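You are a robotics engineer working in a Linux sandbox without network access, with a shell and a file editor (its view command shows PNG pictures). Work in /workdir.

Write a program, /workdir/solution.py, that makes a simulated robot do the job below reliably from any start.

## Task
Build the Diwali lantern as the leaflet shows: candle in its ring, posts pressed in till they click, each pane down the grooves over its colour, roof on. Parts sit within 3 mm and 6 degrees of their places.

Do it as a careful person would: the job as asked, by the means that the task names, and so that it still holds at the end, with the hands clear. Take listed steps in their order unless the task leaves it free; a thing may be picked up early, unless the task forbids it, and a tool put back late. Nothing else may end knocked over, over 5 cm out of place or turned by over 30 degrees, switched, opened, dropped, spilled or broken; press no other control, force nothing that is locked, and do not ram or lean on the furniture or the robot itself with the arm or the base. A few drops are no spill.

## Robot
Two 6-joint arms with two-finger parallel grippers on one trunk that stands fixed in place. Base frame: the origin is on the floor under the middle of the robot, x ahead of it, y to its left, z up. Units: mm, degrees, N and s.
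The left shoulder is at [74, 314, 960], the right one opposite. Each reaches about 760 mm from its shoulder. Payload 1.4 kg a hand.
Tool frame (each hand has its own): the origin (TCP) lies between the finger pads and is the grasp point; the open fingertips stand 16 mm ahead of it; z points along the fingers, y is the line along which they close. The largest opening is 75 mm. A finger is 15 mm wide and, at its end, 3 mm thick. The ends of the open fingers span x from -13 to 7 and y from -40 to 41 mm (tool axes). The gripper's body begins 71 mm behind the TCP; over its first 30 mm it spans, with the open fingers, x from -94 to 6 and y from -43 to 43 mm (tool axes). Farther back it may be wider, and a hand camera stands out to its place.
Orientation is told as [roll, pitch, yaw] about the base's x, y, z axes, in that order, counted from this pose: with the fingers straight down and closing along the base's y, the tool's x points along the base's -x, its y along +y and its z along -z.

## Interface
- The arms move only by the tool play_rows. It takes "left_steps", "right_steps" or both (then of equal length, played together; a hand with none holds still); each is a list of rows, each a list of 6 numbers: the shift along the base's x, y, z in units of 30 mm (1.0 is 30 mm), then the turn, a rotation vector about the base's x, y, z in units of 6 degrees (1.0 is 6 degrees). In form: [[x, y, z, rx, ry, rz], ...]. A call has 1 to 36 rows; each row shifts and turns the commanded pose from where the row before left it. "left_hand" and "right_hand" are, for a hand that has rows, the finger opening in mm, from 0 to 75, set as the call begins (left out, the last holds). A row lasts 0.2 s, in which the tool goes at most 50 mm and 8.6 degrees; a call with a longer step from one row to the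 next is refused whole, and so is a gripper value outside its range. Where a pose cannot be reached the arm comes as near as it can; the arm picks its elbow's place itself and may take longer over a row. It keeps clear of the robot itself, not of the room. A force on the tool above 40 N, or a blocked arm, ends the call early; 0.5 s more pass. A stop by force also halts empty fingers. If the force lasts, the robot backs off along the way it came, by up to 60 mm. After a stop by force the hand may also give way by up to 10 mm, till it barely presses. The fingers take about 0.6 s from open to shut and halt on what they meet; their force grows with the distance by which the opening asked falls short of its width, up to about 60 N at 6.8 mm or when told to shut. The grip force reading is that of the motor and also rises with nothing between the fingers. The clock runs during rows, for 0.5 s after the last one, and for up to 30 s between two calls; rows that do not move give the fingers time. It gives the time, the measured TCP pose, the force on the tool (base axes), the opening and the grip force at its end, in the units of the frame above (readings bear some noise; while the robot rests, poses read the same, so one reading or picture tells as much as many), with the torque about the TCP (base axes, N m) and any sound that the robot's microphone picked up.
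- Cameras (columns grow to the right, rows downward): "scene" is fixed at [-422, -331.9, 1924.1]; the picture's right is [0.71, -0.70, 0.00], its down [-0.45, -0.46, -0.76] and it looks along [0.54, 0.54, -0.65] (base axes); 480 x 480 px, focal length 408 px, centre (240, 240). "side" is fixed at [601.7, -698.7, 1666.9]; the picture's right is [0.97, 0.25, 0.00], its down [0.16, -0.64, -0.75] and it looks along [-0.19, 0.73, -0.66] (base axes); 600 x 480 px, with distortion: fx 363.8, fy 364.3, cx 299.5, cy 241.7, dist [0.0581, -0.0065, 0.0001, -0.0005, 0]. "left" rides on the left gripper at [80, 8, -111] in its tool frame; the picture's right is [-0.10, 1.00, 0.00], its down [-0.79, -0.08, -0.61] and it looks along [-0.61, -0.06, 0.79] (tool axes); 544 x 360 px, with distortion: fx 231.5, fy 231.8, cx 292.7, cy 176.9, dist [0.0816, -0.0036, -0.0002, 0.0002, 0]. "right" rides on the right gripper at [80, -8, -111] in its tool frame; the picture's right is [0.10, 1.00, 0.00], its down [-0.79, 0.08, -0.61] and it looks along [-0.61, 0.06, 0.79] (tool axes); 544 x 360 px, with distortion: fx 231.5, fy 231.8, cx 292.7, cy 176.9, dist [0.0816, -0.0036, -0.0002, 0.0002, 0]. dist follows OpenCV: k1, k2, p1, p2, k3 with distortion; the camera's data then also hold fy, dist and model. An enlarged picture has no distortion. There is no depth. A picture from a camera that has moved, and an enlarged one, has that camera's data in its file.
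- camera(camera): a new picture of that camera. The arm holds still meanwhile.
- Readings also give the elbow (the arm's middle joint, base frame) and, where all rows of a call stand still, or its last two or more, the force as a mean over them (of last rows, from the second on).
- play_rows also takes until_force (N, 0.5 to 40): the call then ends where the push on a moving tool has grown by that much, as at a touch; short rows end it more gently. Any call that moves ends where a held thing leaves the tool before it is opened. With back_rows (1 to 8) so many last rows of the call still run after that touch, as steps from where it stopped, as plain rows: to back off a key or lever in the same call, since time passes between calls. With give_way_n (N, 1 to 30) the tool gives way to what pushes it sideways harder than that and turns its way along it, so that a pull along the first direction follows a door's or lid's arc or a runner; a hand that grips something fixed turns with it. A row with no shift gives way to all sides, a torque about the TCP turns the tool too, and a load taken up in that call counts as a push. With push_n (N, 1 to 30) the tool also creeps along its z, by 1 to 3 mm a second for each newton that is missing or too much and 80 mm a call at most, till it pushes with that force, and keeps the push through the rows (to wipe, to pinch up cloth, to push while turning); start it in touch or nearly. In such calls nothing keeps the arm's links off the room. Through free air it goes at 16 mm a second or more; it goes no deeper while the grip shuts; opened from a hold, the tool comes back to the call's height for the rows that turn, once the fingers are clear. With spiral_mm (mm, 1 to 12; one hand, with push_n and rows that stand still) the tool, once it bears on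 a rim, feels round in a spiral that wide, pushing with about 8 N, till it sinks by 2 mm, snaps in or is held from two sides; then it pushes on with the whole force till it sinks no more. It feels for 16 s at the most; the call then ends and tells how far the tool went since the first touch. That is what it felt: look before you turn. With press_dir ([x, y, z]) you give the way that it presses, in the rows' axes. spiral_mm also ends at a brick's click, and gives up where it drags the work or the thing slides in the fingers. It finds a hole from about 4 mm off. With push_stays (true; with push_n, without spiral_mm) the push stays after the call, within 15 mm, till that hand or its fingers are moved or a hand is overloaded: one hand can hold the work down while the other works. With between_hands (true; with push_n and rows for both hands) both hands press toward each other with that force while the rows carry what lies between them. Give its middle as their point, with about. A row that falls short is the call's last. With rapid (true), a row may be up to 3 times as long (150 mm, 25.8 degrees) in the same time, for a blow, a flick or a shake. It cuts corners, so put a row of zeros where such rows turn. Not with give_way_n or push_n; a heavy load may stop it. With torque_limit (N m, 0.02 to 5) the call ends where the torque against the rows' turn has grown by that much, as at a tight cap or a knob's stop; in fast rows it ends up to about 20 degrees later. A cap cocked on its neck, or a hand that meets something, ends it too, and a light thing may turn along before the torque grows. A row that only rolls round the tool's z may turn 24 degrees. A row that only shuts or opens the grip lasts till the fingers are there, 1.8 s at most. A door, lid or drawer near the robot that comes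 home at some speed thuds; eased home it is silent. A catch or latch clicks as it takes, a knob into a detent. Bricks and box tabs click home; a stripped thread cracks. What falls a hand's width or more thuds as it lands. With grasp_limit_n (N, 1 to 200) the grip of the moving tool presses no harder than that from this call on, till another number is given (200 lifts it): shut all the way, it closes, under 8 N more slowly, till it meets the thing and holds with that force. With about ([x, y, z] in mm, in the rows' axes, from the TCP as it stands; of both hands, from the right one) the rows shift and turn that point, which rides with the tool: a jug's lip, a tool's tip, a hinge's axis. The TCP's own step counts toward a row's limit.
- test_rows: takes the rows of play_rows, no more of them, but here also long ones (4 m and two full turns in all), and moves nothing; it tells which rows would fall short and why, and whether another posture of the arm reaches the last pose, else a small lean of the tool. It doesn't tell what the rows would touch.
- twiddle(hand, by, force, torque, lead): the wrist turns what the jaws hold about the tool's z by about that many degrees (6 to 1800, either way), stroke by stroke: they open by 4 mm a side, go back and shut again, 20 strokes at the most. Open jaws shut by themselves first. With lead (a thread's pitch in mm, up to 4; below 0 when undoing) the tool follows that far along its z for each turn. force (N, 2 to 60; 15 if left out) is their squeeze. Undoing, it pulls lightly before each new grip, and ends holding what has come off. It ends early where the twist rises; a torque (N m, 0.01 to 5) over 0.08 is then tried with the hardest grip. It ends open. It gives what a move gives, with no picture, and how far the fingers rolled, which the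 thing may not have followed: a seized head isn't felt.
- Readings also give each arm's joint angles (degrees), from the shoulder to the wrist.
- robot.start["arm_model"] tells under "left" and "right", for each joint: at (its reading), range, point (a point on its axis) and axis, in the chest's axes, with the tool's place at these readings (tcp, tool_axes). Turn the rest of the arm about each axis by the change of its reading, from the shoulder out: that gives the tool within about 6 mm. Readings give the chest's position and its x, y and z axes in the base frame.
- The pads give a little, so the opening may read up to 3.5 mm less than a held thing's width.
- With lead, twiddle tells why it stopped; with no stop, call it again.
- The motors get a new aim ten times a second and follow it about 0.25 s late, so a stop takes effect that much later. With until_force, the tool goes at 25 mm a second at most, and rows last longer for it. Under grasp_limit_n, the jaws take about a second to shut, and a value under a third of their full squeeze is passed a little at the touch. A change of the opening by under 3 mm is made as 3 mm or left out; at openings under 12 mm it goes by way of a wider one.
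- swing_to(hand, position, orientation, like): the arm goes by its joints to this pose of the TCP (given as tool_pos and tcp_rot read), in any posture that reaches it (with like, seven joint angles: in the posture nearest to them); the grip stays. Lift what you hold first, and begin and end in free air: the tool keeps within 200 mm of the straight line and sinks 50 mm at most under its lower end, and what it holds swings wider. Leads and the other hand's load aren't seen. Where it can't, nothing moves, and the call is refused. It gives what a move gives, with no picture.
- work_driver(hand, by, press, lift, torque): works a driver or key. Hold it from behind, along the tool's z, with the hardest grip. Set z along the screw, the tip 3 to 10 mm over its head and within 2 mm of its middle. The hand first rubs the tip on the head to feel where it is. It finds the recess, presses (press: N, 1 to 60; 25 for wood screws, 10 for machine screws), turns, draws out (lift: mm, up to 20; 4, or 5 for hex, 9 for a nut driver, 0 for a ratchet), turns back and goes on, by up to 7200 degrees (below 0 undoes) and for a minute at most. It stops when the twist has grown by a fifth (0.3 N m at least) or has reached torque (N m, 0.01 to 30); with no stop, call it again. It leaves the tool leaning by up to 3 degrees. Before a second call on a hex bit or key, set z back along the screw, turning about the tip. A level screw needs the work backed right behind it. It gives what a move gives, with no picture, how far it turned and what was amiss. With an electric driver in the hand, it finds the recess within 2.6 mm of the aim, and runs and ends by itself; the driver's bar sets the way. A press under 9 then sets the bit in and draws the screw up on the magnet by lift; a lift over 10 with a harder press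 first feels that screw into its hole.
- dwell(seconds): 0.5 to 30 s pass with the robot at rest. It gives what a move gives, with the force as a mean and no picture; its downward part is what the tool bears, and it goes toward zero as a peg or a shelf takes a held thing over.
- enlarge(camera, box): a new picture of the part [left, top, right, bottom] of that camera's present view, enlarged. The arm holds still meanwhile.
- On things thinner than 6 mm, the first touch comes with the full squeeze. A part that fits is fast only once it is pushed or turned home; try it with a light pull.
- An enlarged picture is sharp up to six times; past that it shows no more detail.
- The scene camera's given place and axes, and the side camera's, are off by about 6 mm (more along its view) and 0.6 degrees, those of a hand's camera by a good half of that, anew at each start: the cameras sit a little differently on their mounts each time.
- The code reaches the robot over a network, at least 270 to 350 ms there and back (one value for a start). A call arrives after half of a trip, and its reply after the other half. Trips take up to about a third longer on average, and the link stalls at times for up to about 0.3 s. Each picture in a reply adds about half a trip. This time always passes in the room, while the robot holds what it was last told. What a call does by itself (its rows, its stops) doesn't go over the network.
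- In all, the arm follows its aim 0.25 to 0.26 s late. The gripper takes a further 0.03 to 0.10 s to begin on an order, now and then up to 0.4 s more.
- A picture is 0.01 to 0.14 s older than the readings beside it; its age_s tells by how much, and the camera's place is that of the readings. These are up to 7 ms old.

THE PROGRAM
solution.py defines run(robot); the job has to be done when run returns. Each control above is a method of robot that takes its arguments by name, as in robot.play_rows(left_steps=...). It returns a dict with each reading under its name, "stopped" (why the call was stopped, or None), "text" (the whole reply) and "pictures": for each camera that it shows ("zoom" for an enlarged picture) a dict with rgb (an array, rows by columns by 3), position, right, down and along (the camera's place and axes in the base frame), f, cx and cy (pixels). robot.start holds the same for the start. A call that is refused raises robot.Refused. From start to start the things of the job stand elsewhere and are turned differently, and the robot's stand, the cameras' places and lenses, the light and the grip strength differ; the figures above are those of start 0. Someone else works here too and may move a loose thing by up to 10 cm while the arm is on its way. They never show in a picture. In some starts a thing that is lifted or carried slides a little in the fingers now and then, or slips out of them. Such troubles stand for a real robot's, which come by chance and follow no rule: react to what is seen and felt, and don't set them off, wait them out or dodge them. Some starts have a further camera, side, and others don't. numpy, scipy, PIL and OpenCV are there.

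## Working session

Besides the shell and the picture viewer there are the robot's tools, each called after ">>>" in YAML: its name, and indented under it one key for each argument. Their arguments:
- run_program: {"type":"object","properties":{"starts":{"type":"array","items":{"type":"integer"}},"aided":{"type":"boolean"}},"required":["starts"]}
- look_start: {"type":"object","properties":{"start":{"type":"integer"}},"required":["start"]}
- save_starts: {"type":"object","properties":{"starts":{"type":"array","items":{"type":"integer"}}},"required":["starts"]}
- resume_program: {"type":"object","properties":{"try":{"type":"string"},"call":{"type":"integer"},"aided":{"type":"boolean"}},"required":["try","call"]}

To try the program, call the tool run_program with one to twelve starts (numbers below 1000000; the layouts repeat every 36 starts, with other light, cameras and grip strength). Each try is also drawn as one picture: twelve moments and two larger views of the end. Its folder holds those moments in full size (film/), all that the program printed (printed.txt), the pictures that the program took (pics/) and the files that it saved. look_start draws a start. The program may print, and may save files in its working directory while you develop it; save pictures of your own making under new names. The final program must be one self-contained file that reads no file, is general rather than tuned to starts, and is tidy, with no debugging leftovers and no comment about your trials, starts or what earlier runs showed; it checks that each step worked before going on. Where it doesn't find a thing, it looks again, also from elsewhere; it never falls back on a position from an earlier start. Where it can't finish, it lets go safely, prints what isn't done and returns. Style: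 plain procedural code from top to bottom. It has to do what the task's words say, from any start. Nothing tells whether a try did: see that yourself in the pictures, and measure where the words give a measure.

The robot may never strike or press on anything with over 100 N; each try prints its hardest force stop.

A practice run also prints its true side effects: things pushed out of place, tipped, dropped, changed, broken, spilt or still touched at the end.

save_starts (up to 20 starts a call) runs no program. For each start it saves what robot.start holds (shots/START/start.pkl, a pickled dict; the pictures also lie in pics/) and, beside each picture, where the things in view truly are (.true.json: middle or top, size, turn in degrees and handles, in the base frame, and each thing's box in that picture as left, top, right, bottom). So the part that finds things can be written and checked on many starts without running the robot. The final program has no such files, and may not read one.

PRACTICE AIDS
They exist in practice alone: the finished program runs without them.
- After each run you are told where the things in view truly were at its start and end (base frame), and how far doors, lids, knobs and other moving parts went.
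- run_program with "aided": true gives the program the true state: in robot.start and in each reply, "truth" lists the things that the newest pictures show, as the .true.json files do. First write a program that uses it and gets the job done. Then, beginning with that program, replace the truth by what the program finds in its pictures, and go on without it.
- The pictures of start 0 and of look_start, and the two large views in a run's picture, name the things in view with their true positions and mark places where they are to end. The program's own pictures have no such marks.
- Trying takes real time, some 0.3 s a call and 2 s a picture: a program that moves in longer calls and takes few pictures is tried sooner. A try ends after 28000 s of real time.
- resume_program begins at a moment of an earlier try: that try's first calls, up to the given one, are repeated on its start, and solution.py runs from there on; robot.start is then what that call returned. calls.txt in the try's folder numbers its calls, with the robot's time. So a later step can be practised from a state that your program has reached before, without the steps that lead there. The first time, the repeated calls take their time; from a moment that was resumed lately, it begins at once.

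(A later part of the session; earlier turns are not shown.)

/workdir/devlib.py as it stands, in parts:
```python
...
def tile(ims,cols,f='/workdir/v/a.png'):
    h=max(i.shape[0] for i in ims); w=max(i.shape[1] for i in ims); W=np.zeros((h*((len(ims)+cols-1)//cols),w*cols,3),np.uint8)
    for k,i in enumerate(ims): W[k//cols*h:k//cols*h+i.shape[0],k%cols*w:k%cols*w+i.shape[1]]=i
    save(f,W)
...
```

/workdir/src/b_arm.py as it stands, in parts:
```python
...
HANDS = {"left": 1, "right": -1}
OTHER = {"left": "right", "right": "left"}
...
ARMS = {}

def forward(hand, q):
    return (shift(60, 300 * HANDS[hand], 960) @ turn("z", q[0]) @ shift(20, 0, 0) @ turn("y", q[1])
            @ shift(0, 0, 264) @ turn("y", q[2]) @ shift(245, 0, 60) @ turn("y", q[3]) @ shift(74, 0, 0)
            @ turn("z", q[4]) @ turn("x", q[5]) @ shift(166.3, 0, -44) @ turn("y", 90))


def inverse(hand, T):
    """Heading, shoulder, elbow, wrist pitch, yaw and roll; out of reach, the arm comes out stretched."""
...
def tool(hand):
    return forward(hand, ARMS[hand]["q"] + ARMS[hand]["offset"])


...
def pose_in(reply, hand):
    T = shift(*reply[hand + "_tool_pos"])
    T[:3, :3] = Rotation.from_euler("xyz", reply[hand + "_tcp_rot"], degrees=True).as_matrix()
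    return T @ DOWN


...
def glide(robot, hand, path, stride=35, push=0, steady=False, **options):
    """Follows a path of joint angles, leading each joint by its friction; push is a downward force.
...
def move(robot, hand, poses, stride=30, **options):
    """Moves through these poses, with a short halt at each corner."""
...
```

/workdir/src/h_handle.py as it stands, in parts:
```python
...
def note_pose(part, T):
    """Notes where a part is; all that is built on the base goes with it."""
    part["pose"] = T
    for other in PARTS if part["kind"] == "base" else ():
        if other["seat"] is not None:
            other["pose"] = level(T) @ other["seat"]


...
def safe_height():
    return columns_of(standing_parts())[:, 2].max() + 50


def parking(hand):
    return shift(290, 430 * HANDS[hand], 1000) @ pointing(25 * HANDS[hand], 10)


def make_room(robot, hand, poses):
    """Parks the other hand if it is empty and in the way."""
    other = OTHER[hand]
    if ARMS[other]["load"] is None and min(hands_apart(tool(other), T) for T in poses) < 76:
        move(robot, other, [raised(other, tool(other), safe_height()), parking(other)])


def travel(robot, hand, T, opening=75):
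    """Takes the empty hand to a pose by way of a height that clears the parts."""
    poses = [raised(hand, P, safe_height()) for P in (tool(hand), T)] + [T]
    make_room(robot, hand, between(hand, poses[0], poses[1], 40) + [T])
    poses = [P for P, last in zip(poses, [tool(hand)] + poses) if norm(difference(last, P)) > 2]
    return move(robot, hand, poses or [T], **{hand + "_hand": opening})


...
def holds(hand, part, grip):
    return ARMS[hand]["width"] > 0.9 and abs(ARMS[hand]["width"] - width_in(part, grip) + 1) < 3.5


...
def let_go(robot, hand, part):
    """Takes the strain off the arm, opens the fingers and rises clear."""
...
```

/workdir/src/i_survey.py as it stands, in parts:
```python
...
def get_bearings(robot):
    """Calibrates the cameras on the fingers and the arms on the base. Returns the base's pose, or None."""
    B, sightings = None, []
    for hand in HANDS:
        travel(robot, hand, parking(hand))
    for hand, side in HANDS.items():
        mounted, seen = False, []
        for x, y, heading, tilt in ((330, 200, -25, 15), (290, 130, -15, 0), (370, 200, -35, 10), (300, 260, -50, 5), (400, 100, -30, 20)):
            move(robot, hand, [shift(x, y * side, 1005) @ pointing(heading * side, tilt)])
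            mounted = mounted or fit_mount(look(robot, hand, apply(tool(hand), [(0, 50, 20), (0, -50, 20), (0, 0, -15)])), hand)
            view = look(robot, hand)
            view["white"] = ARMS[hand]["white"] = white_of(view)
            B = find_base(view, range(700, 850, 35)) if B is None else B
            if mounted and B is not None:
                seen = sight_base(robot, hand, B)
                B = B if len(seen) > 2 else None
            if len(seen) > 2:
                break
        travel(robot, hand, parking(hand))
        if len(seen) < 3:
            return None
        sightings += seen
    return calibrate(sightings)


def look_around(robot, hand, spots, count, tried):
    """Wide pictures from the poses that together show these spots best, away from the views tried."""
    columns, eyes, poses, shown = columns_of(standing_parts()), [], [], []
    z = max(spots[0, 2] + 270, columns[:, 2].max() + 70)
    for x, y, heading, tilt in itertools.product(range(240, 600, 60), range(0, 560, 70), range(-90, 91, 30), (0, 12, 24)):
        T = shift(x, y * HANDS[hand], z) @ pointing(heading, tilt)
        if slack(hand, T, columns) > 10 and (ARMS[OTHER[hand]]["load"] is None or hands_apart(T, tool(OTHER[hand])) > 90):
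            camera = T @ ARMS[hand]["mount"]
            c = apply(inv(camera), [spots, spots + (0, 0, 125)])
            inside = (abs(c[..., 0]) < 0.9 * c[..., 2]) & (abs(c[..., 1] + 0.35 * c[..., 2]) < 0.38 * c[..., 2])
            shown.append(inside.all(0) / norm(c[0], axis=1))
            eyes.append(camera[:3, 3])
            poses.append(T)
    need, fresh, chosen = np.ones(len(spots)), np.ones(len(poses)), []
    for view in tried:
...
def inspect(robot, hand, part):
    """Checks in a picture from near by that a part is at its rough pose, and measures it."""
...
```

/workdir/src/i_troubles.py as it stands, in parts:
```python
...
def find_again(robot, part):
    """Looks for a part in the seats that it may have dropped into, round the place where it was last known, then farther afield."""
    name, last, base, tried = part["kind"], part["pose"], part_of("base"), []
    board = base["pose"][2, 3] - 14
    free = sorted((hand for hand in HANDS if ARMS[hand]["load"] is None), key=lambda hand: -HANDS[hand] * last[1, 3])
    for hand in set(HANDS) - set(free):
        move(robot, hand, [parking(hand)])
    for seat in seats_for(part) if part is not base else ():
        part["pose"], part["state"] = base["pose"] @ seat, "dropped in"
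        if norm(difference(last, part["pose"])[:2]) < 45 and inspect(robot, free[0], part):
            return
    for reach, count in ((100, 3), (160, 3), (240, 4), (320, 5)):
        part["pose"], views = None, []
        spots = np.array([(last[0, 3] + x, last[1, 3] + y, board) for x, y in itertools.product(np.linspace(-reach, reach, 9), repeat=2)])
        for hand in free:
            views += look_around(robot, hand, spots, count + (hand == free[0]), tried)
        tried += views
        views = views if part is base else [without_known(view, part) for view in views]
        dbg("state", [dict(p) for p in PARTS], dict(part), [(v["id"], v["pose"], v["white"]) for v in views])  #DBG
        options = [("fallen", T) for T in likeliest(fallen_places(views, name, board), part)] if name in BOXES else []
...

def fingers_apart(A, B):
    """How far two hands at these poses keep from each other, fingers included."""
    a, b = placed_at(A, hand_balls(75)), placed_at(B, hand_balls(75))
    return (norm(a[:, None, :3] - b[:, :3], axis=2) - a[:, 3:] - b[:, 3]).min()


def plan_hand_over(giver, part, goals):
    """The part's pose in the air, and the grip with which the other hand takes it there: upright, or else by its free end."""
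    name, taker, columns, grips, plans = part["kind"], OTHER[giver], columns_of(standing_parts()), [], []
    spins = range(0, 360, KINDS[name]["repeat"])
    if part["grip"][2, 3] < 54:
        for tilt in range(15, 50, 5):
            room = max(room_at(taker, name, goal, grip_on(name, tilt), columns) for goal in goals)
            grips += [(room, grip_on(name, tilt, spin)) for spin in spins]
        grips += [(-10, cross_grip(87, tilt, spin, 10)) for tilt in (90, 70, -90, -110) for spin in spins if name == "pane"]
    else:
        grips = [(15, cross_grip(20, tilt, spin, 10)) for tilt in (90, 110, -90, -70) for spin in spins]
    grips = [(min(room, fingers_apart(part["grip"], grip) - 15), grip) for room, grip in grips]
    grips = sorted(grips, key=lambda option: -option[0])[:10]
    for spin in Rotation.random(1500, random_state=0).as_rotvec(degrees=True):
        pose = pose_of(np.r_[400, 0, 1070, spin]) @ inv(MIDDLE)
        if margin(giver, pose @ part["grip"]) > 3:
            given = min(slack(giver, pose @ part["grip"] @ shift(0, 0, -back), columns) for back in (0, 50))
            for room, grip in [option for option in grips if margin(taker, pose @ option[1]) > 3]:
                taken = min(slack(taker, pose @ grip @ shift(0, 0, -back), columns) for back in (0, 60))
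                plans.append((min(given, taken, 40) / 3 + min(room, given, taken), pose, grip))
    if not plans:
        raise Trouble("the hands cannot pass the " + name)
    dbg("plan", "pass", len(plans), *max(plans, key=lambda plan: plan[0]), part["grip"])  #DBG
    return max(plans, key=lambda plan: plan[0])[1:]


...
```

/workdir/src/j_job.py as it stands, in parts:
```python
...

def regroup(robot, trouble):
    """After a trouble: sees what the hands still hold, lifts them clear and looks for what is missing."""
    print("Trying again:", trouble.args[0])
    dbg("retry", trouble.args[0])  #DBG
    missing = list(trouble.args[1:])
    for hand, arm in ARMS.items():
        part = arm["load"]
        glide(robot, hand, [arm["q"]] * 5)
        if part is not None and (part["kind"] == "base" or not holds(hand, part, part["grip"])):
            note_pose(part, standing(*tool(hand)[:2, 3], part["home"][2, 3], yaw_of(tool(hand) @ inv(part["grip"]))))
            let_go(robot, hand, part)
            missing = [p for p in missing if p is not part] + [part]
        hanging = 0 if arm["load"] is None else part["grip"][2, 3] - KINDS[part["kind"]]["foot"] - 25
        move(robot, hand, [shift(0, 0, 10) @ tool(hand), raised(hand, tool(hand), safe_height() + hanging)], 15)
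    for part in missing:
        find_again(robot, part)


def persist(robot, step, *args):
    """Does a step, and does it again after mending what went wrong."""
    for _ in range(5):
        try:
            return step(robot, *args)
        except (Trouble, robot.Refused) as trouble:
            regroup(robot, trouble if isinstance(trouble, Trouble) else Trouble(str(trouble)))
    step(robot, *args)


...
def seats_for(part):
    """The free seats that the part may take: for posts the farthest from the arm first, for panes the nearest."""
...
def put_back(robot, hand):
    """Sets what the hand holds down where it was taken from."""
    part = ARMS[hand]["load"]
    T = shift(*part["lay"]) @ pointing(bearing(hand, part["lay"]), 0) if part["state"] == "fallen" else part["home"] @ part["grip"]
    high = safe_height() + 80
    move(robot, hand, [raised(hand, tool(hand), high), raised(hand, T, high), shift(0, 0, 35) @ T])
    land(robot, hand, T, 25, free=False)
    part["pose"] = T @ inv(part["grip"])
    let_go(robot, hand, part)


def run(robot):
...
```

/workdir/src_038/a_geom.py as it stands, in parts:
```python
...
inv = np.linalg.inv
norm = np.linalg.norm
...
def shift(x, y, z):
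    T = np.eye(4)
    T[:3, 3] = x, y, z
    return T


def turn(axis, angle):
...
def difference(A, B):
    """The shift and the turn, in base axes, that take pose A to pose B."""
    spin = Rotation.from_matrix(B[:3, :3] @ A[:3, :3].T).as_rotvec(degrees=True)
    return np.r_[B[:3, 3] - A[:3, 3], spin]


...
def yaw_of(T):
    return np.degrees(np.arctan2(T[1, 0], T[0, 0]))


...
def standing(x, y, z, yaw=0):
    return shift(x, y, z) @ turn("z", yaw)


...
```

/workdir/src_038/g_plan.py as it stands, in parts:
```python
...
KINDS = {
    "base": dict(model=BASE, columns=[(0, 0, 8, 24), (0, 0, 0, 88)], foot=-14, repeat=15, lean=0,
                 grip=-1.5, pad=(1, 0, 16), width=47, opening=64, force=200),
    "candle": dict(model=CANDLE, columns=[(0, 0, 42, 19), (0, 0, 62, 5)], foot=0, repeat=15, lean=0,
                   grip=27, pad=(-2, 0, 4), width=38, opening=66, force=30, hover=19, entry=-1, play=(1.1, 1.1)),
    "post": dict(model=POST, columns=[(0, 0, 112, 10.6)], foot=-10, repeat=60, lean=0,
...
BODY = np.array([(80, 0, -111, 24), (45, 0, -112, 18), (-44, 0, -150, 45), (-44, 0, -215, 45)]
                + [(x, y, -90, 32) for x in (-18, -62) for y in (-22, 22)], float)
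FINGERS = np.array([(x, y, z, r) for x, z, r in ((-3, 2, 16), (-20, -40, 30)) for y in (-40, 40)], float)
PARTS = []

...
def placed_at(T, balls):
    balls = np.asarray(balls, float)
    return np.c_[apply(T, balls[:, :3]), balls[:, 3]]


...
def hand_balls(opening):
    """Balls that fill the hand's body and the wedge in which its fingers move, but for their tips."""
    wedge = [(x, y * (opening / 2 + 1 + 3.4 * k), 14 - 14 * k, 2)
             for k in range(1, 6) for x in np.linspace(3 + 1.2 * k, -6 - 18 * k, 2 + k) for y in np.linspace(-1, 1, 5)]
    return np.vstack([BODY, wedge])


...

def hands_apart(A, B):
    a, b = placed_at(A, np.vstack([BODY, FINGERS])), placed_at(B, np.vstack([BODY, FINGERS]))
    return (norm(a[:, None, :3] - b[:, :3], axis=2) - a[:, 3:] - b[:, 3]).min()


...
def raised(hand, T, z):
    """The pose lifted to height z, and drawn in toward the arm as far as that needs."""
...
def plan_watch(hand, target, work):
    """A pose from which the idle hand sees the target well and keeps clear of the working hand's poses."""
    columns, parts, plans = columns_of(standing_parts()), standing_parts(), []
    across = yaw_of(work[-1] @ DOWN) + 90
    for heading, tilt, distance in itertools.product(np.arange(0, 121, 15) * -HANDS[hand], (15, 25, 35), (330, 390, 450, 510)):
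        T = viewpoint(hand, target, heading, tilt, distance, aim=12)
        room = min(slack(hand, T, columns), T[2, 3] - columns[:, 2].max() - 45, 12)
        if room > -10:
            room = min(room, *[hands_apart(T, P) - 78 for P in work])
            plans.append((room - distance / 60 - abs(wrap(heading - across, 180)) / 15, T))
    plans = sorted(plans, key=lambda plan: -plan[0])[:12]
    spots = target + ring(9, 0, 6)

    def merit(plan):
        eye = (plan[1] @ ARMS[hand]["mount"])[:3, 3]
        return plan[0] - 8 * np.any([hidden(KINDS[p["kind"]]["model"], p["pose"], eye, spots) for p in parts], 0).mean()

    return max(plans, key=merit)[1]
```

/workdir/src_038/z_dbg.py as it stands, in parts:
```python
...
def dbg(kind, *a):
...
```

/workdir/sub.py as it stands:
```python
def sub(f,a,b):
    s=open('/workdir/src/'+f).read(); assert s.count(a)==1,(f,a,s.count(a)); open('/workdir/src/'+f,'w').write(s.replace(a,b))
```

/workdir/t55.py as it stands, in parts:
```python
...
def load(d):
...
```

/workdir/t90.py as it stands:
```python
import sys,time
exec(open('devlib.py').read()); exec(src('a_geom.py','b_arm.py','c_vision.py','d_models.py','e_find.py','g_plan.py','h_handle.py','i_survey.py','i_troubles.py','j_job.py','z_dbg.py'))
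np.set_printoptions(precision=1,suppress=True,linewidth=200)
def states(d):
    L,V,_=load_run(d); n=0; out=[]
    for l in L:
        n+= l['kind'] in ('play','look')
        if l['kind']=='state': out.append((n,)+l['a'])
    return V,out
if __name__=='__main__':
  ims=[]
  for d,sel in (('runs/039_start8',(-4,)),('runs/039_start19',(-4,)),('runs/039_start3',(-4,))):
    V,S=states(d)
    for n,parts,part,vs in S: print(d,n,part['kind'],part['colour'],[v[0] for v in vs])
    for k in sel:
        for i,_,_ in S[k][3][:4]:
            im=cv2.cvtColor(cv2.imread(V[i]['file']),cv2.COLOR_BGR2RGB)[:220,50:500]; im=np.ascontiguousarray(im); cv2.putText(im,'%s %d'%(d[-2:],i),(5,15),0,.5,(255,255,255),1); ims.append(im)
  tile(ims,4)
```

>>> run_program:
  starts: [2,7,15,27]

```text
start 2: the program ran to its end; ended at 1175 s after 674 calls; force stops 0; side effects: none; picture: runs/041_start2/film.png
truly, at the start (base frame, mm): lantern base middle [445.0, 0.0, 764.0], turned -85.0 degrees; battery candle middle [357.0, 238.0, 784.0], turned 45.0 degrees; pink lantern pane middle [296.0, -236.0, 807.0], turned -90.0 degrees; yellow lantern pane middle [396.0, -236.0, 807.0], turned -90.0 degrees; green lantern pane middle [446.0, -236.0, 807.0], turned -90.0 degrees; pink lantern pane middle [496.0, -236.0, 807.0], turned -90.0 degrees; yellow lantern pane middle [546.0, -236.0, 807.0], turned -90.0 degrees; green lantern pane middle [346.0, -236.0, 807.0], turned -90.0 degrees; lantern roof middle [458.0, -404.0, 790.0], turned 45.0 degrees; lantern post middle [351.0, 99.0, 818.0], turned -90.0 degrees; lantern post middle [421.0, 99.0, 818.0], turned -90.0 degrees; lantern post middle [491.0, 99.0, 818.0], turned -90.0 degrees; lantern post middle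 [351.0, 159.0, 818.0], turned -90.0 degrees; lantern post middle [421.0, 159.0, 818.0], turned -90.0 degrees; lantern post middle [491.0, 159.0, 818.0], turned -90.0 degrees; teacloth middle [445.0, 433.0, 768.0], its own corners [[412.0, 418.0, 745.0], [481.0, 362.0, 746.0], [525.0, 502.0, 746.0], [355.0, 485.0, 746.0]], 29% lying open
truly, at the end (base frame, mm): lantern base middle [351.0, -30.0, 764.0], turned -80.0 degrees; battery candle middle [351.0, -31.0, 798.0], turned -6.0 degrees; pink lantern pane middle [294.0, -9.0, 821.0], turned -110.0 degrees; yellow lantern pane middle [304.0, -69.0, 821.0], turned -50.0 degrees; green lantern pane middle [340.0, 30.0, 821.0], turned 10.0 degrees; pink lantern pane middle [408.0, -50.0, 821.0], turned -110.0 degrees; yellow lantern pane middle [396.0, 9.0, 821.0], turned -50.0 degrees; green lantern pane middle [361.0, -90.0, 821.0], turned 10.0 degrees; lantern roof middle [418.0, -257.0, 810.0], turned 45.0 degrees; lantern post middle [420.0, -18.0, 818.0], turned -80.0 degrees; lantern post middle [374.0, 36.0, 818.0], turned -80.0 degrees; lantern post middle [306.0, 23.0, 818.0], turned -80.0 degrees; lantern post middle [396.0, -84.0, 818.0], turned -20.0 degrees; lantern post middle [327.0, -96.0, 818.0], turned -80.0 degrees; lantern post middle [282.0, -43.0, 818.0], turned -140.0 degrees; teacloth middle [445.0, 433.0, 768.0], its own corners [[412.0, 418.0, 745.0], [481.0, 362.0, 746.0], [525.0, 502.0, 746.0], [355.0, 485.0, 746.0]], 29% lying open
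faked candle 44
Trying again: the candle is not where it was
faked base 98
Trying again: the base is not where it was
faked base 49
Trying again: the base is not where it was
faked base 48
Trying again: the base is not where it was
faked roof 71
Trying again: the roof is not where it was
roof let fall at [ 410. -259.  956.]
Trying again: let fall
FAILED roof the roof was not found again

start 7: the program ran to its end; ended at 693 s after 347 calls; force stops 0; side effects: none; picture: runs/041_start7/film.png
truly, at the start (base frame, mm): lantern base middle [417.0, -43.0, 764.0], turned 124.0 degrees; battery candle middle [473.0, 226.0, 784.0], turned 66.0 degrees; pink lantern pane middle [396.0, -236.0, 807.0], turned -90.0 degrees; yellow lantern pane middle [496.0, -236.0, 807.0], turned -90.0 degrees; green lantern pane middle [546.0, -236.0, 807.0], turned -90.0 degrees; pink lantern pane middle [596.0, -236.0, 807.0], turned -90.0 degrees; yellow lantern pane middle [646.0, -236.0, 807.0], turned -90.0 degrees; green lantern pane middle [446.0, -236.0, 807.0], turned -90.0 degrees; lantern roof middle [508.0, -393.0, 790.0], turned 142.0 degrees; lantern post middle [451.0, 99.0, 818.0], turned -90.0 degrees; lantern post middle [521.0, 99.0, 818.0], turned -90.0 degrees; lantern post middle [591.0, 99.0, 818.0], turned -90.0 degrees; lantern post middle [451.0, 159.0, 818.0], turned -90.0 degrees; lantern post middle [521.0, 159.0, 818.0], turned -90.0 degrees; lantern post middle [591.0, 159.0, 818.0], turned -90.0 degrees; teacloth middle [545.0, 433.0, 768.0], its own corners [[512.0, 418.0, 745.0], [581.0, 362.0, 746.0], [625.0, 502.0, 746.0], [455.0, 485.0, 746.0]], 29% lying open
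truly, at the end (base frame, mm): lantern base middle [439.0, -33.0, 764.0], turned 153.0 degrees; battery candle middle [440.0, -34.0, 798.0], turned -6.0 degrees; pink lantern pane middle [396.0, -236.0, 807.0], turned -90.0 degrees; yellow lantern pane middle [496.0, -236.0, 807.0], turned -90.0 degrees; green lantern pane middle [546.0, -236.0, 807.0], turned -90.0 degrees; pink lantern pane middle [596.0, -236.0, 807.0], turned -90.0 degrees; yellow lantern pane middle [646.0, -236.0, 807.0], turned -90.0 degrees; green lantern pane middle [446.0, -236.0, 807.0], turned -90.0 degrees; lantern roof middle [508.0, -393.0, 790.0], turned 142.0 degrees; lantern post middle [509.0, -30.0, 818.0], turned -87.0 degrees; lantern post middle [471.0, 29.0, 818.0], turned -87.0 degrees; lantern post middle [592.0, 99.0, 818.0], turned -90.0 degrees; lantern post middle [477.0, -92.0, 818.0], turned -28.0 degrees; lantern post middle [407.0, -96.0, 818.0], turned -88.0 degrees; lantern post middle [369.0, -37.0, 818.0], turned -147.0 degrees; cream parts board middle [521.0, -71.0, 759.0], turned -90.0 degrees
faked candle 59
Trying again: the candle is not where it was
faked base 81
Trying again: the base is not where it was
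faked base 48
Trying again: the base is not where it was
faked base 99
Trying again: a move was cut short: the hand met something
Trying again: a move was cut short: the hand met something
Trying again: a move was cut short: the hand met something
Trying again: a move was cut short: the hand met something
Trying again: a move was cut short: the hand met something
FAILED post a move was cut short: the hand met something

start 15: the program ran to its end; ended at 1215 s after 660 calls; force stops 0; side effects: none; picture: runs/041_start15/film.png
truly, at the start (base frame, mm): lantern base middle [488.0, -95.0, 764.0], turned 131.0 degrees; battery candle middle [489.0, 218.0, 784.0], turned 178.0 degrees; pink lantern pane middle [396.0, -286.0, 807.0], turned -90.0 degrees; yellow lantern pane middle [496.0, -286.0, 807.0], turned -90.0 degrees; green lantern pane middle [546.0, -286.0, 807.0], turned -90.0 degrees; pink lantern pane middle [596.0, -286.0, 807.0], turned -90.0 degrees; yellow lantern pane middle [646.0, -286.0, 807.0], turned -90.0 degrees; green lantern pane middle [446.0, -286.0, 807.0], turned -90.0 degrees; lantern roof middle [485.0, -492.0, 790.0], turned 73.0 degrees; lantern post middle [451.0, 49.0, 818.0], turned -90.0 degrees; lantern post middle [521.0, 49.0, 818.0], turned -90.0 degrees; lantern post middle [591.0, 49.0, 818.0], turned -90.0 degrees; lantern post middle [451.0, 109.0, 818.0], turned -90.0 degrees; lantern post middle [521.0, 109.0, 818.0], turned -90.0 degrees; lantern post middle [591.0, 109.0, 818.0], turned -90.0 degrees; teacloth middle [545.0, 383.0, 768.0], its own corners [[512.0, 368.0, 745.0], [581.0, 312.0, 746.0], [625.0, 452.0, 746.0], [455.0, 435.0, 746.0]], 29% lying open
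truly, at the end (base frame, mm): lantern base middle [439.0, -80.0, 764.0], turned 144.0 degrees; battery candle middle [440.0, -80.0, 798.0], turned 141.0 degrees; pink lantern pane middle [385.0, -104.0, 821.0], turned -66.0 degrees; yellow lantern pane middle [432.0, -140.0, 821.0], turned -6.0 degrees; green lantern pane middle [488.0, -115.0, 821.0], turned -126.0 degrees; pink lantern pane middle [495.0, -55.0, 821.0], turned -66.0 degrees; yellow lantern pane middle [446.0, -19.0, 821.0], turned -6.0 degrees; green lantern pane middle [390.0, -44.0, 821.0], turned -126.0 degrees; lantern roof middle [435.0, -227.0, 852.0], turned 81.0 degrees; lantern post middle [509.0, -87.0, 818.0], turned -95.0 degrees; lantern post middle [481.0, -23.0, 818.0], turned -96.0 degrees; lantern post middle [411.0, -16.0, 818.0], turned -96.0 degrees; lantern post middle [468.0, -144.0, 818.0], turned -36.0 degrees; lantern post middle [398.0, -136.0, 818.0], turned -97.0 degrees; lantern post middle [370.0, -72.0, 818.0], turned -96.0 degrees; cream parts board middle [521.0, -121.0, 759.0], turned -90.0 degrees
faked candle 58
Trying again: the candle is not where it was
faked base 61
Trying again: the base is not where it was
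faked base 86
Trying again: the base is not where it was
faked roof 88
Trying again: the roof is not where it was
roof let fall at [ 462. -222.  954.]
Trying again: let fall
FAILED roof the roof was not found again

start 27: the program ran to its end; ended at 239 s after 134 calls; force stops 0; side effects: kandil candle is still touched; picture: runs/041_start27/film.png
truly, at the start (base frame, mm): lantern base middle [309.0, -75.0, 764.0], turned 17.0 degrees; battery candle middle [271.0, 189.0, 784.0], turned -1.0 degrees; pink lantern pane middle [248.0, -286.0, 807.0], turned -90.0 degrees; yellow lantern pane middle [346.0, -286.0, 807.0], turned -90.0 degrees; green lantern pane middle [396.0, -286.0, 807.0], turned -90.0 degrees; pink lantern pane middle [446.0, -286.0, 807.0], turned -90.0 degrees; yellow lantern pane middle [496.0, -286.0, 807.0], turned -90.0 degrees; green lantern pane middle [296.0, -286.0, 807.0], turned -90.0 degrees; lantern roof middle [251.0, -474.0, 789.0], turned 54.0 degrees; lantern post middle [301.0, 49.0, 818.0], turned -90.0 degrees; lantern post middle [371.0, 49.0, 818.0], turned -90.0 degrees; lantern post middle [441.0, 49.0, 818.0], turned -90.0 degrees; lantern post middle [301.0, 109.0, 818.0], turned -90.0 degrees; lantern post middle [371.0, 109.0, 818.0], turned -90.0 degrees; lantern post middle [441.0, 109.0, 818.0], turned -90.0 degrees; teacloth middle [395.0, 383.0, 768.0], its own corners [[362.0, 368.0, 745.0], [431.0, 312.0, 746.0], [475.0, 452.0, 746.0], [305.0, 435.0, 746.0]], 29% lying open
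truly, at the end (base frame, mm): lantern base middle [345.0, -83.0, 764.0], turned 33.0 degrees; battery candle middle [291.0, 213.0, 802.0], turned -8.0 degrees; pink lantern pane middle [248.0, -286.0, 807.0], turned -90.0 degrees; yellow lantern pane middle [346.0, -286.0, 807.0], turned -90.0 degrees; green lantern pane middle [396.0, -286.0, 807.0], turned -90.0 degrees; pink lantern pane middle [446.0, -286.0, 807.0], turned -90.0 degrees; yellow lantern pane middle [496.0, -286.0, 807.0], turned -90.0 degrees; green lantern pane middle [296.0, -286.0, 807.0], turned -90.0 degrees; lantern roof middle [251.0, -474.0, 789.0], turned 54.0 degrees; lantern post middle [301.0, 49.0, 818.0], turned -90.0 degrees; lantern post middle [371.0, 49.0, 818.0], turned -90.0 degrees; lantern post middle [441.0, 49.0, 818.0], turned -90.0 degrees; lantern post middle [299.0, 155.0, 773.0], turned 154.0 degrees; lantern post middle [371.0, 109.0, 818.0], turned -90.0 degrees; lantern post middle [441.0, 109.0, 818.0], turned -90.0 degrees; teacloth middle [395.0, 383.0, 768.0], its own corners [[362.0, 368.0, 745.0], [431.0, 312.0, 746.0], [475.0, 452.0, 746.0], [305.0, 435.0, 746.0]], 29% lying open
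faked candle 75
Trying again: the candle is not where it was
faked base 50
Trying again: a move was cut short: out of reach
Trying again: a move was cut short: out of reach
Trying again: a move was cut short: out of reach
Trying again: a move was cut short: out of reach
FAILED candle a move was cut short: out of reach
```

```bash
cd /workdir; python show.py 041_start27 retry,play,plan,land,failed,held 95 140 | cut -c1-260 | tail -32
```

```text
108 play right t206 [286.7  83.8 927.1] F [ 1.5  2.5 -0.2] w 36.7 None ['right hand out of reach, approached as far as the arm can: row 1 (row 1: the arm would meet the other arm; short by 7.0 mm and 1.0 degrees)']
109 play right t207 [286.5  81.4 933.4] F [-1.3 -0.8 -1.8] w 36.7 None ['right hand out of reach, approached as far as the arm can: row 3 (row 3: the arm would meet the other arm; short by 7.0 mm and 0.0 degrees)']
110 play left t208 [394.2  95.6 997.4] F [ 1.5 -0.2  1.5] w 74.8 None ['left hand out of reach, approached as far as the arm can: row 1 (row 1: the arm would meet the other arm; short by 29.0 mm and 5.0 degrees)']
111 play right t209 [286.6  81.5 933.5] F [-1.5  0.  -1.2] w 36.7 None ['right hand out of reach, approached as far as the arm can: row 1 (row 1: the arm would meet the other arm; short by 32.0 mm and 4.0 degrees)']
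111 retry a move was cut short: out of reach
112 play left t210 [394.2  95.6 997.4] F [ 2.2 -1.   1.4] w 74.8 None ['left hand out of reach, approached as far as the arm can: row 1 (row 1: the arm would meet the other arm; short by 4.0 mm and 0.0 degrees)']
113 play left t211 [394.3  95.5 997.3] F [1.2 0.4 0.9] w 74.8 None ['left hand out of reach, approached as far as the arm can: row 1 (row 1: the arm would meet the other arm; short by 8.0 mm and 0.0 degrees)']
114 play right t212 [286.5  81.6 933.5] F [-0.2 -0.8 -0.8] w 36.7 None ['right hand out of reach, approached as far as the arm can: row 1 (row 1: the arm would meet the other arm; short by 7.0 mm and 1.0 degrees)']
115 play right t214 [285.1  79.3 939.1] F [-1.2 -0.4 -1.7] w 36.7 None ['right hand out of reach, approached as far as the arm can: row 3 (row 3: the arm would meet the other arm; short by 10.0 mm and 0.0 degrees)']
116 play left t215 [395.6  94.9 997.3] F [ 1.4 -0.2  1.3] w 74.6 None ['left hand out of reach, approached as far as the arm can: row 1 (row 1: the arm would meet the other arm; short by 32.0 mm and 6.0 degrees)']
117 play right t216 [285.2  79.3 939.2] F [-3.2 -0.2 -1.6] w 36.7 None ['right hand out of reach, approached as far as the arm can: row 1 (row 1: the arm would meet the other arm; short by 31.0 mm and 4.0 degrees)']
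117 retry a move was cut short: out of reach
118 play left t217 [395.6  94.9 997.3] F [1.3 0.2 1.6] w 74.6 None ['left hand out of reach, approached as far as the arm can: row 1 (row 1: the arm would meet the other arm; short by 3.0 mm and 0.0 degrees)']
119 play left t218 [395.6  94.9 997.3] F [ 2.1 -0.8  1.1] w 74.6 None ['left hand out of reach, approached as far as the arm can: row 1 (row 1: the arm would meet the other arm; short by 8.0 mm and 0.0 degrees)']
120 play right t219 [285.2  79.3 939.1] F [-1.1 -1.1 -1.3] w 36.7 None ['right hand out of reach, approached as far as the arm can: row 1 (row 1: the arm would meet the other arm; short by 7.0 mm and 1.0 degrees)']
121 play right t220 [285.2  78.2 942.1] F [-0.8  0.3 -0.5] w 36.7 None ['right hand out of reach, approached as far as the arm can: row 3 (row 3: the arm would meet the other arm; short by 7.0 mm and 0.0 degrees)']
122 play left t221 [397.   94.4 997.2] F [0.5 0.  0.9] w 74.6 None ['left hand out of reach, approached as far as the arm can: row 1 (row 1: the arm would meet the other arm; short by 31.0 mm and 6.0 degrees)']
123 play right t222 [285.3  78.2 942.1] F [-1.2  1.1 -1. ] w 36.7 None ['right hand out of reach, approached as far as the arm can: row 1 (row 1: the arm would meet the other arm; short by 31.0 mm and 4.0 degrees)']
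123 retry a move was cut short: out of reach
124 play left t223 [397.1  94.3 997.2] F [ 0.8 -0.3  1. ] w 74.6 None ['left hand out of reach, approached as far as the arm can: row 1 (row 1: the arm would meet the other arm; short by 3.0 mm and 0.0 degrees)']
125 play left t224 [397.2  94.3 997.3] F [ 2.4 -1.2  1.4] w 74.6 None ['left hand out of reach, approached as far as the arm can: row 1 (row 1: the arm would meet the other arm; short by 8.0 mm and 0.0 degrees)']
126 play right t225 [285.5  78.1 942. ] F [-2.   0.8 -0.5] w 36.7 None ['right hand out of reach, approached as far as the arm can: row 1 (row 1: the arm would meet the other arm; short by 7.0 mm and 1.0 degrees)']
127 play right t227 [285.2  76.6 943.7] F [-2.1  0.4  0.6] w 36.7 None ['right hand out of reach, approached as far as the arm can: row 3 (row 3: the arm would meet the other arm; short by 7.0 mm and 0.0 degrees)']
128 play left t228 [398.6  93.5 997.3] F [1.9 0.2 0.4] w 74.6 None ['left hand out of reach, approached as far as the arm can: row 1 (row 1: the arm would meet the other arm; short by 31.0 mm and 6.0 degrees)']
129 play right t229 [285.3  76.6 943.7] F [-1.8  0.3 -1.3] w 36.7 None ['right hand out of reach, approached as far as the arm can: row 1 (row 1: the arm would meet the other arm; short by 30.0 mm and 4.0 degrees)']
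129 failed
130 play right t230 [283.5  74.7 950.9] F [-5.7 -4.9 -5.5] w 36.7 None ['right hand out of reach, approached as far as the arm can: row 1 (row 1: the arm would meet the other arm; short by 4.0 mm and 0.0 degrees)']
131 play right t234 [279.1 201.5 809.6] F [-0.1 -0.4  5.4] w 36.7 None []
131 land right 25 False [17.6  8.7 25.1  3.9 -2.6 -1.7] [-1.1 -2.8  0.5 -2.3 -1.1  0.3] [-0.1  0.2 -0.3  0.2  0.1 -0.2] [1 0 0 0 1 1] [ 66.7  59.9 -30.5  40.4   2.   -6. ] [ 0.   1.8  2.4 -4.2  0.   0. ]
132 play right t235 [289.  205.  811.2] F [0.4 1.6 0.6] w 36.7 None []
133 play right t237 [290.3 204.5 809.3] F [-1.8 -1.3  0.2] w 65.7 None []
134 play right t239 [302.5 210.2 849.4] F [-0.5  0.4 -1.8] w 65.7 None []
```

```bash
cd /workdir; python show.py 041_start27 retry,play,plan,land,failed,held,standing 84 108 | cut -c1-300; grep -n "^Pose\|text" runs/041_start27/calls.txt | head -3; python - <<'E'
import pickle
L=pickle.load(open('/workdir/runs/041_start27/log.pkl','rb'))
P=[l for l in L if l['kind']=='play']
print(P[-6]['r']['text'][:1500])
E
```

```text
84 play left t154 [ 240.6  139.1 1026.6] F [-0.7  1.2 -1.8] w 74.8 None []
86 play left t157 [290.8 429.8 999. ] F [ 0.1 -0.9  1.2] w 74.8 None []
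87 play right t162 [ 358.4   -0.6 1026.6] F [-3.  -3.2 -2.2] w 75.0 None []
89 play right t164 [ 299.3    0.6 1027.3] F [1.3 1.9 1.5] w 75.0 None []
91 play right t166 [ 240.1  -69.2 1027.8] F [1.6 1.7 2. ] w 75.0 None []
93 play right t170 [ 287.6 -429.2  998.3] F [-1.2  1.6  0.9] w 75.0 None []
94 play left t173 [263.  196.7 942.3] F [1.4 0.3 0.5] w 74.8 None []
95 standing candle 36 P(263.0 194.0 757.2 y0.0 l0.0) P(259.1 195.4 753.5 y-0.1 l0.3) 0.90
95 plan candle 14.93 right 20 75
96 play left t178 [291.6 430.3 997.6] F [2.3 0.5 0.3] w 74.8 None []
97 play right t184 [256.2 193.4 845. ] F [ 0.5 -0.5  0.6] w 66.0 None []
98 standing candle 37 P(259.1 195.4 753.5 y-0.1 l0.3) P(262.9 197.7 758.6 y0.1 l1.0) 0.81
99 play right t188 [260.5 194.3 791.7] F [0.2 0.4 1. ] w 66.0 None []
99 land right 51 True [-1.4  0.1  3.   0.1 -0.1 -0.2] [ 0.2 -0.5  0.3  0.1 -0.2  0.4] [0. 0. 0. 0. 0. 0.] [1 0 0 0 1 1] [ 66.7  60.1 -31.8  41.6   2.1  -6.2] [ 0.   2.8  6.4 -9.2  0.   0. ]
100 play right t191 [259.5 193.2 785.3] F [ 0.3 -0.6  1.4] w 36.7 None []
101 play right t192 [261.5 191.4 815.3] F [ 1.6  3.4 -1.2] w 36.7 None []
102 play right t194 [255.2 172.8 926.6] F [ 1.1  1.7 -1.1] w 36.7 None []
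103 held candle 38 P(256.2 177.1 899.8 y0.2 l1.0) P(256.2 177.3 900.5 y0.2 l0.5) 0.75
104 play left t200 [394.  101.4 994.5] F [-3.8  2.8 -1.6] w 74.8 None ['left hand out of reach, approached as far as the arm can: row 24 (row 24: the arm would meet the other arm; short by 10.0 mm and 3.0 degrees)']
105 play right t202 [286.9  84.1 927.3] F [1.2 2.5 0.2] w 36.7 None ['right hand out of reach, approached as far as the arm can: row 4 (row 4: the arm would meet the other arm; short by 30.0 mm and 4.0 degrees)']
105 retry a move was cut short: out of reach
106 play left t203 [394.   98.7 992.5] F [-1.3  1.8 -0.6] w 74.8 None []
107 play left t205 [393.5  96.4 997.5] F [ 2.5 -0.8  1.7] w 74.8 None []
108 play right t206 [286.7  83.8 927.1] F [ 1.5  2.5 -0.2] w 36.7 None ['right hand out of reach, approached as far as the arm can: row 1 (row 1: the arm would meet the other arm; short by 7.0 mm and 1.0 degrees)']
time_s: 228.8
left_tool_pos: [406.4, 75.9, 999.7]
left_tcp_rot: [4.0, -16.4, -115.0]
left_ft_force: [2.4, -0.4, 0.5]
left_moment: [-0.01, 0.11, -0.06]
left_grip_width: 74.6
left_grasp_force: 0.0
left_joint angles: [32.5, 28.5, 0.0, 63.2, 82.1, 74.3, -81.1]
left_elbow: [183.0, 222.0, 1192.0]
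right_tool_pos: [292.2, 74.0, 942.8]
right_tcp_rot: [0.8, -15.3, 61.1]
right_ft_force: [-1.8, 0.3, -1.3]
right_moment: [-0.06, -0.04, 0.07]
right_grip_width: 36.7
right_grasp_force: 26.2
right_joint angles: [57.8, 33.9, 0.0, 68.3, 62.6, 88.4, -3.1]
right_elbow: [149.0, -158.1, 1178.8]
right hand out of reach, approached as far as the arm can: row 1 (row 1: the arm would meet the other arm; short by 30.0 mm and 4.0 degrees)
right joints allow a turn about the tool's z of: [0.0, -120.0]
chest position: [-0.0, -0.0, 960.0]
chest axes: [[1.0, 0.0, 0.0], [0.0, 1.0, 0.0], [0.0, 0.0, 1.0]]
```

```bash
cd /workdir; cat > t92.py <<'E'
exec(open('t90.py').read().split("if __name__")[0])
def fore(hand,T):
    q=inverse(hand,T)
    E=shift(60,300*HANDS[hand],960)@turn('z',q[0])@shift(20,0,0)@turn('y',q[1])@shift(0,0,264)@turn('y',q[2])
    return placed_at(E,[(x,0,60,40) for x in (60,120,180,245)])
def gap(a,b): return (norm(a[:,None,:3]-b[:,:3],axis=2)-a[:,3:]-b[:,3]).min()
H=np.vstack([BODY,FINGERS]); ok=[]
for d in sorted(glob.glob('runs/02[6-9]*')+glob.glob('runs/03*')+glob.glob('runs/04*')):
    try: L=pickle.load(open(d+'/log.pkl','rb'))
    except: continue
    last=None
    for l in L:
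        if l['kind']!='play': continue
        r=l['r']; A,B=pose_in(r,'left'),pose_in(r,'right')
        a,b=placed_at(A,H),placed_at(B,H)
        if gap(a,b)>200: continue
        fa,fb=fore('left',A),fore('right',B)
        v=(gap(a,b),min(gap(fa,b),gap(a,fb)),gap(fa,fb))
        if 'meet the other arm' in r['text']:
            if last!=d: print(d,l['h'],np.round(v),A[:3,3],B[:3,3])
            last=d
        else: ok.append(v); last=None
ok=np.array(ok); print(len(ok)); print(np.percentile(ok,[0,.2,1,3,10],axis=0))
E
python t92.py
```

```text
runs/028_start14 right [ 47. 105. 135.] [ 313.  -129.4  987.8] [ 301.6 -287.2 1044.1]
runs/028_start17 right [ 49.  98. 135.] [ 326.3 -123.8  986.8] [ 291.8 -276.9 1040.9]
runs/031_start39 right [ 34. 104. 134.] [282.8 -97.5 999.1] [ 310.7 -230.5 1044. ]
runs/031_start44 right [ 52.  94. 145.] [ 352.9 -112.1  992.3] [ 337.1 -252.7 1059. ]
runs/037_start8 left [ 17.  69. 221.] [ 370.5   48.  1131.9] [ 390.6  -17.1 1048. ]
runs/037_start8 left [ 10.  62. 214.] [ 366.7   39.2 1129.3] [ 388.6  -17.7 1049. ]
runs/039_start8 right [19. 37. 55.] [ 492.9  -22.7 1000.3] [324.8 -68.5 914.2]
runs/041_start27 left [39. 25. 11.] [402.2  84.1 996.7] [263.4 171.1 926.7]
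runs/041_start27 right [-26.  38.  43.] [401.4  79.  999.4] [293.6  81.1 926.3]
6699
[[-27.8  36.1  42.3]
 [  4.9  68.5 111.7]
 [ 19.5  99.1 157.3]
 [ 34.9 115.4 179.7]
 [ 92.1 128.4 204.5]]
```

```bash
cd /workdir; python - <<'E'
from sub import sub
sub('b_arm.py','''def forward(hand, q):
    return (shift(60, 300 * HANDS[hand], 960) @ turn("z", q[0]) @ shift(20, 0, 0) @ turn("y", q[1])
            @ shift(0, 0, 264) @ turn("y", q[2]) @ shift(245, 0, 60) @ turn("y", q[3]) @ shift(74, 0, 0)
            @ turn("z", q[4]) @ turn("x", q[5]) @ shift(166.3, 0, -44) @ turn("y", 90))
''','''def elbow(hand, q):
    return shift(60, 300 * HANDS[hand], 960) @ turn("z", q[0]) @ shift(20, 0, 0) @ turn("y", q[1]) @ shift(0, 0, 264) @ turn("y", q[2])


def forward(hand, q):
    wrist = elbow(hand, q) @ shift(245, 0, 60) @ turn("y", q[3]) @ shift(74, 0, 0) @ turn("z", q[4]) @ turn("x", q[5])
    return wrist @ shift(166.3, 0, -44) @ turn("y", 90)
''')
sub('g_plan.py','''def hands_apart(A, B):
    a, b = placed_at(A, np.vstack([BODY, FINGERS])), placed_at(B, np.vstack([BODY, FINGERS]))
    return (norm(a[:, None, :3] - b[:, :3], axis=2) - a[:, 3:] - b[:, 3]).min()
''','''def gap_between(a, b):
    return (norm(a[:, None, :3] - b[:, :3], axis=2) - a[:, 3:] - b[:, 3]).min()


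def arm_balls(hand, T):
    return np.vstack([placed_at(T, BODY), placed_at(T, FINGERS), placed_at(elbow(hand, inverse(hand, T)), FOREARM)])


def arms_apart(hand, A, B):
    """How far the arms keep from each other with this hand at pose A and the other at pose B."""
    return gap_between(arm_balls(hand, A), arm_balls(OTHER[hand], B))
''')
sub('g_plan.py','PARTS = []','FOREARM = np.array([(x, 0, 60, 40) for x in (60, 120, 180, 245)], float)\nPARTS = []')
sub('g_plan.py','hands_apart(T, P) - 78','arms_apart(hand, T, P) - 78')
sub('h_handle.py','hands_apart(tool(other), T)','arms_apart(hand, T, tool(other))')
sub('i_survey.py','hands_apart(T, tool(OTHER[hand]))','arms_apart(hand, T, tool(OTHER[hand]))')
sub('i_troubles.py','''def fingers_apart(A, B):
    """How far two hands at these poses keep from each other, fingers included."""
    a, b = placed_at(A, hand_balls(75)), placed_at(B, hand_balls(75))
    return (norm(a[:, None, :3] - b[:, :3], axis=2) - a[:, 3:] - b[:, 3]).min()


''','')
sub('i_troubles.py','''    grips = [(min(room, fingers_apart(part["grip"], grip) - 15), grip) for room, grip in grips]
''','''    holding = placed_at(part["grip"], hand_balls(75))
    grips = [(min(room, gap_between(holding, placed_at(grip, hand_balls(75))) - 15), grip) for room, grip in grips]
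''')
sub('i_troubles.py','''    for hand in set(HANDS) - set(free):
        move(robot, hand, [parking(hand)])
    for seat in seats_for(part) if part is not base else ():
        part["pose"], part["state"] = base["pose"] @ seat, "dropped in"
        if norm(difference(last, part["pose"])[:2]) < 45 and inspect(robot, free[0], part):
            return
''','''    for T in [last] if part is base else [base["pose"] @ seat for seat in seats_for(part)]:
        part["pose"] = T
        if norm(difference(last, T)[:2]) < 45 and inspect(robot, free[0], part):
            part["state"] = "standing" if part is base else "dropped in"
            return
''')
sub('i_troubles.py','''"""Looks for a part in the seats that it may have dropped into, round the place where it was last known, then farther afield."""''',
 '''"""Looks for the base where it was, or a part in the seats it may have dropped into; then round there, then farther afield."""''')
s=open('src/j_job.py').read()
a=s.index('def regroup'); b=s.index('def persist')
s=s[:a]+'''def stand_back(robot):
    """Lifts both hands and what they hold clear of the parts and parks them, an empty one first."""
    for hand in sorted(HANDS, key=lambda hand: ARMS[hand]["load"] is not None):
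        part = ARMS[hand]["load"]
        height = safe_height() + (0 if part is None else part["grip"][2, 3] - KINDS[part["kind"]]["foot"] - 25)
        if tool(hand)[2, 3] < height:
            move(robot, hand, [shift(0, 0, 10) @ tool(hand), raised(hand, tool(hand), height)], 15)
        if tool(hand)[2, 3] > height - 20:
            move(robot, hand, [parking(hand)])


def regroup(robot, trouble):
    """After a trouble: sees what the hands still hold, stands back, checks on the base and looks for what is lost."""
    print("Trying again:", trouble.args[0])
    dbg("retry", trouble.args[0])  #DBG
    for part in trouble.args[1:]:
        part["state"] = "lost"
    for hand, arm in ARMS.items():
        part = arm["load"]
        glide(robot, hand, [arm["q"]] * 5)
        if part is not None and (part["kind"] == "base" or not holds(hand, part, part["grip"])):
            note_pose(part, standing(*tool(hand)[:2, 3], part["home"][2, 3], yaw_of(tool(hand) @ inv(part["grip"]))))
            let_go(robot, hand, part)
            part["state"] = "lost"
    stand_back(robot)
    for part in PARTS:
        if part["kind"] == "base" or part["state"] == "lost":
            find_again(robot, part)


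'''+s[b:]
s=s.replace('''    for hand in HANDS:
        if ARMS[hand]["load"] is not None:
            put_back(robot, hand)
    for hand in HANDS:
        travel(robot, hand, parking(hand))
''','''    stand_back(robot)
    for hand in HANDS:
        if ARMS[hand]["load"] is not None:
            put_back(robot, hand)
''')
s=s.replace('''    part["pose"] = T @ inv(part["grip"])
    let_go(robot, hand, part)
''','''    part["pose"] = T @ inv(part["grip"])
    let_go(robot, hand, part)
    stand_back(robot)
''')
open('src/j_job.py','w').write(s)
E
grep -n "hands_apart\|fingers_apart" src/*.py
cat > t93.py <<'E'
exec(open('t90.py').read().split("if __name__")[0])
ims=[]
for d,k in (('runs/041_start2',-4),('runs/041_start15',-4),('runs/040_start1',0),('runs/040_start9',0)):
    V,S=states(d)
    n,parts,part,vs=S[k]; print(d,n,part['kind'],[v[0] for v in vs])
    for i,_,_ in vs[:4]:
        im=cv2.cvtColor(cv2.imread(V[i]['file']),cv2.COLOR_BGR2RGB)[:220,50:500]; im=np.ascontiguousarray(im); cv2.putText(im,'%s %d'%(d[-2:],i),(5,15),0,.5,(255,255,255),1); ims.append(im)
tile(ims,4)
E
python t93.py
```

```text
runs/041_start2 602 roof [226, 227, 228, 229, 230, 231, 232]
runs/041_start15 580 roof [211, 212, 213, 214, 215, 216, 217]
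runs/040_start1 103 candle [30, 31, 32, 33, 34, 35, 36]
runs/040_start9 105 candle [31, 32, 33, 34, 35, 36, 37]
```

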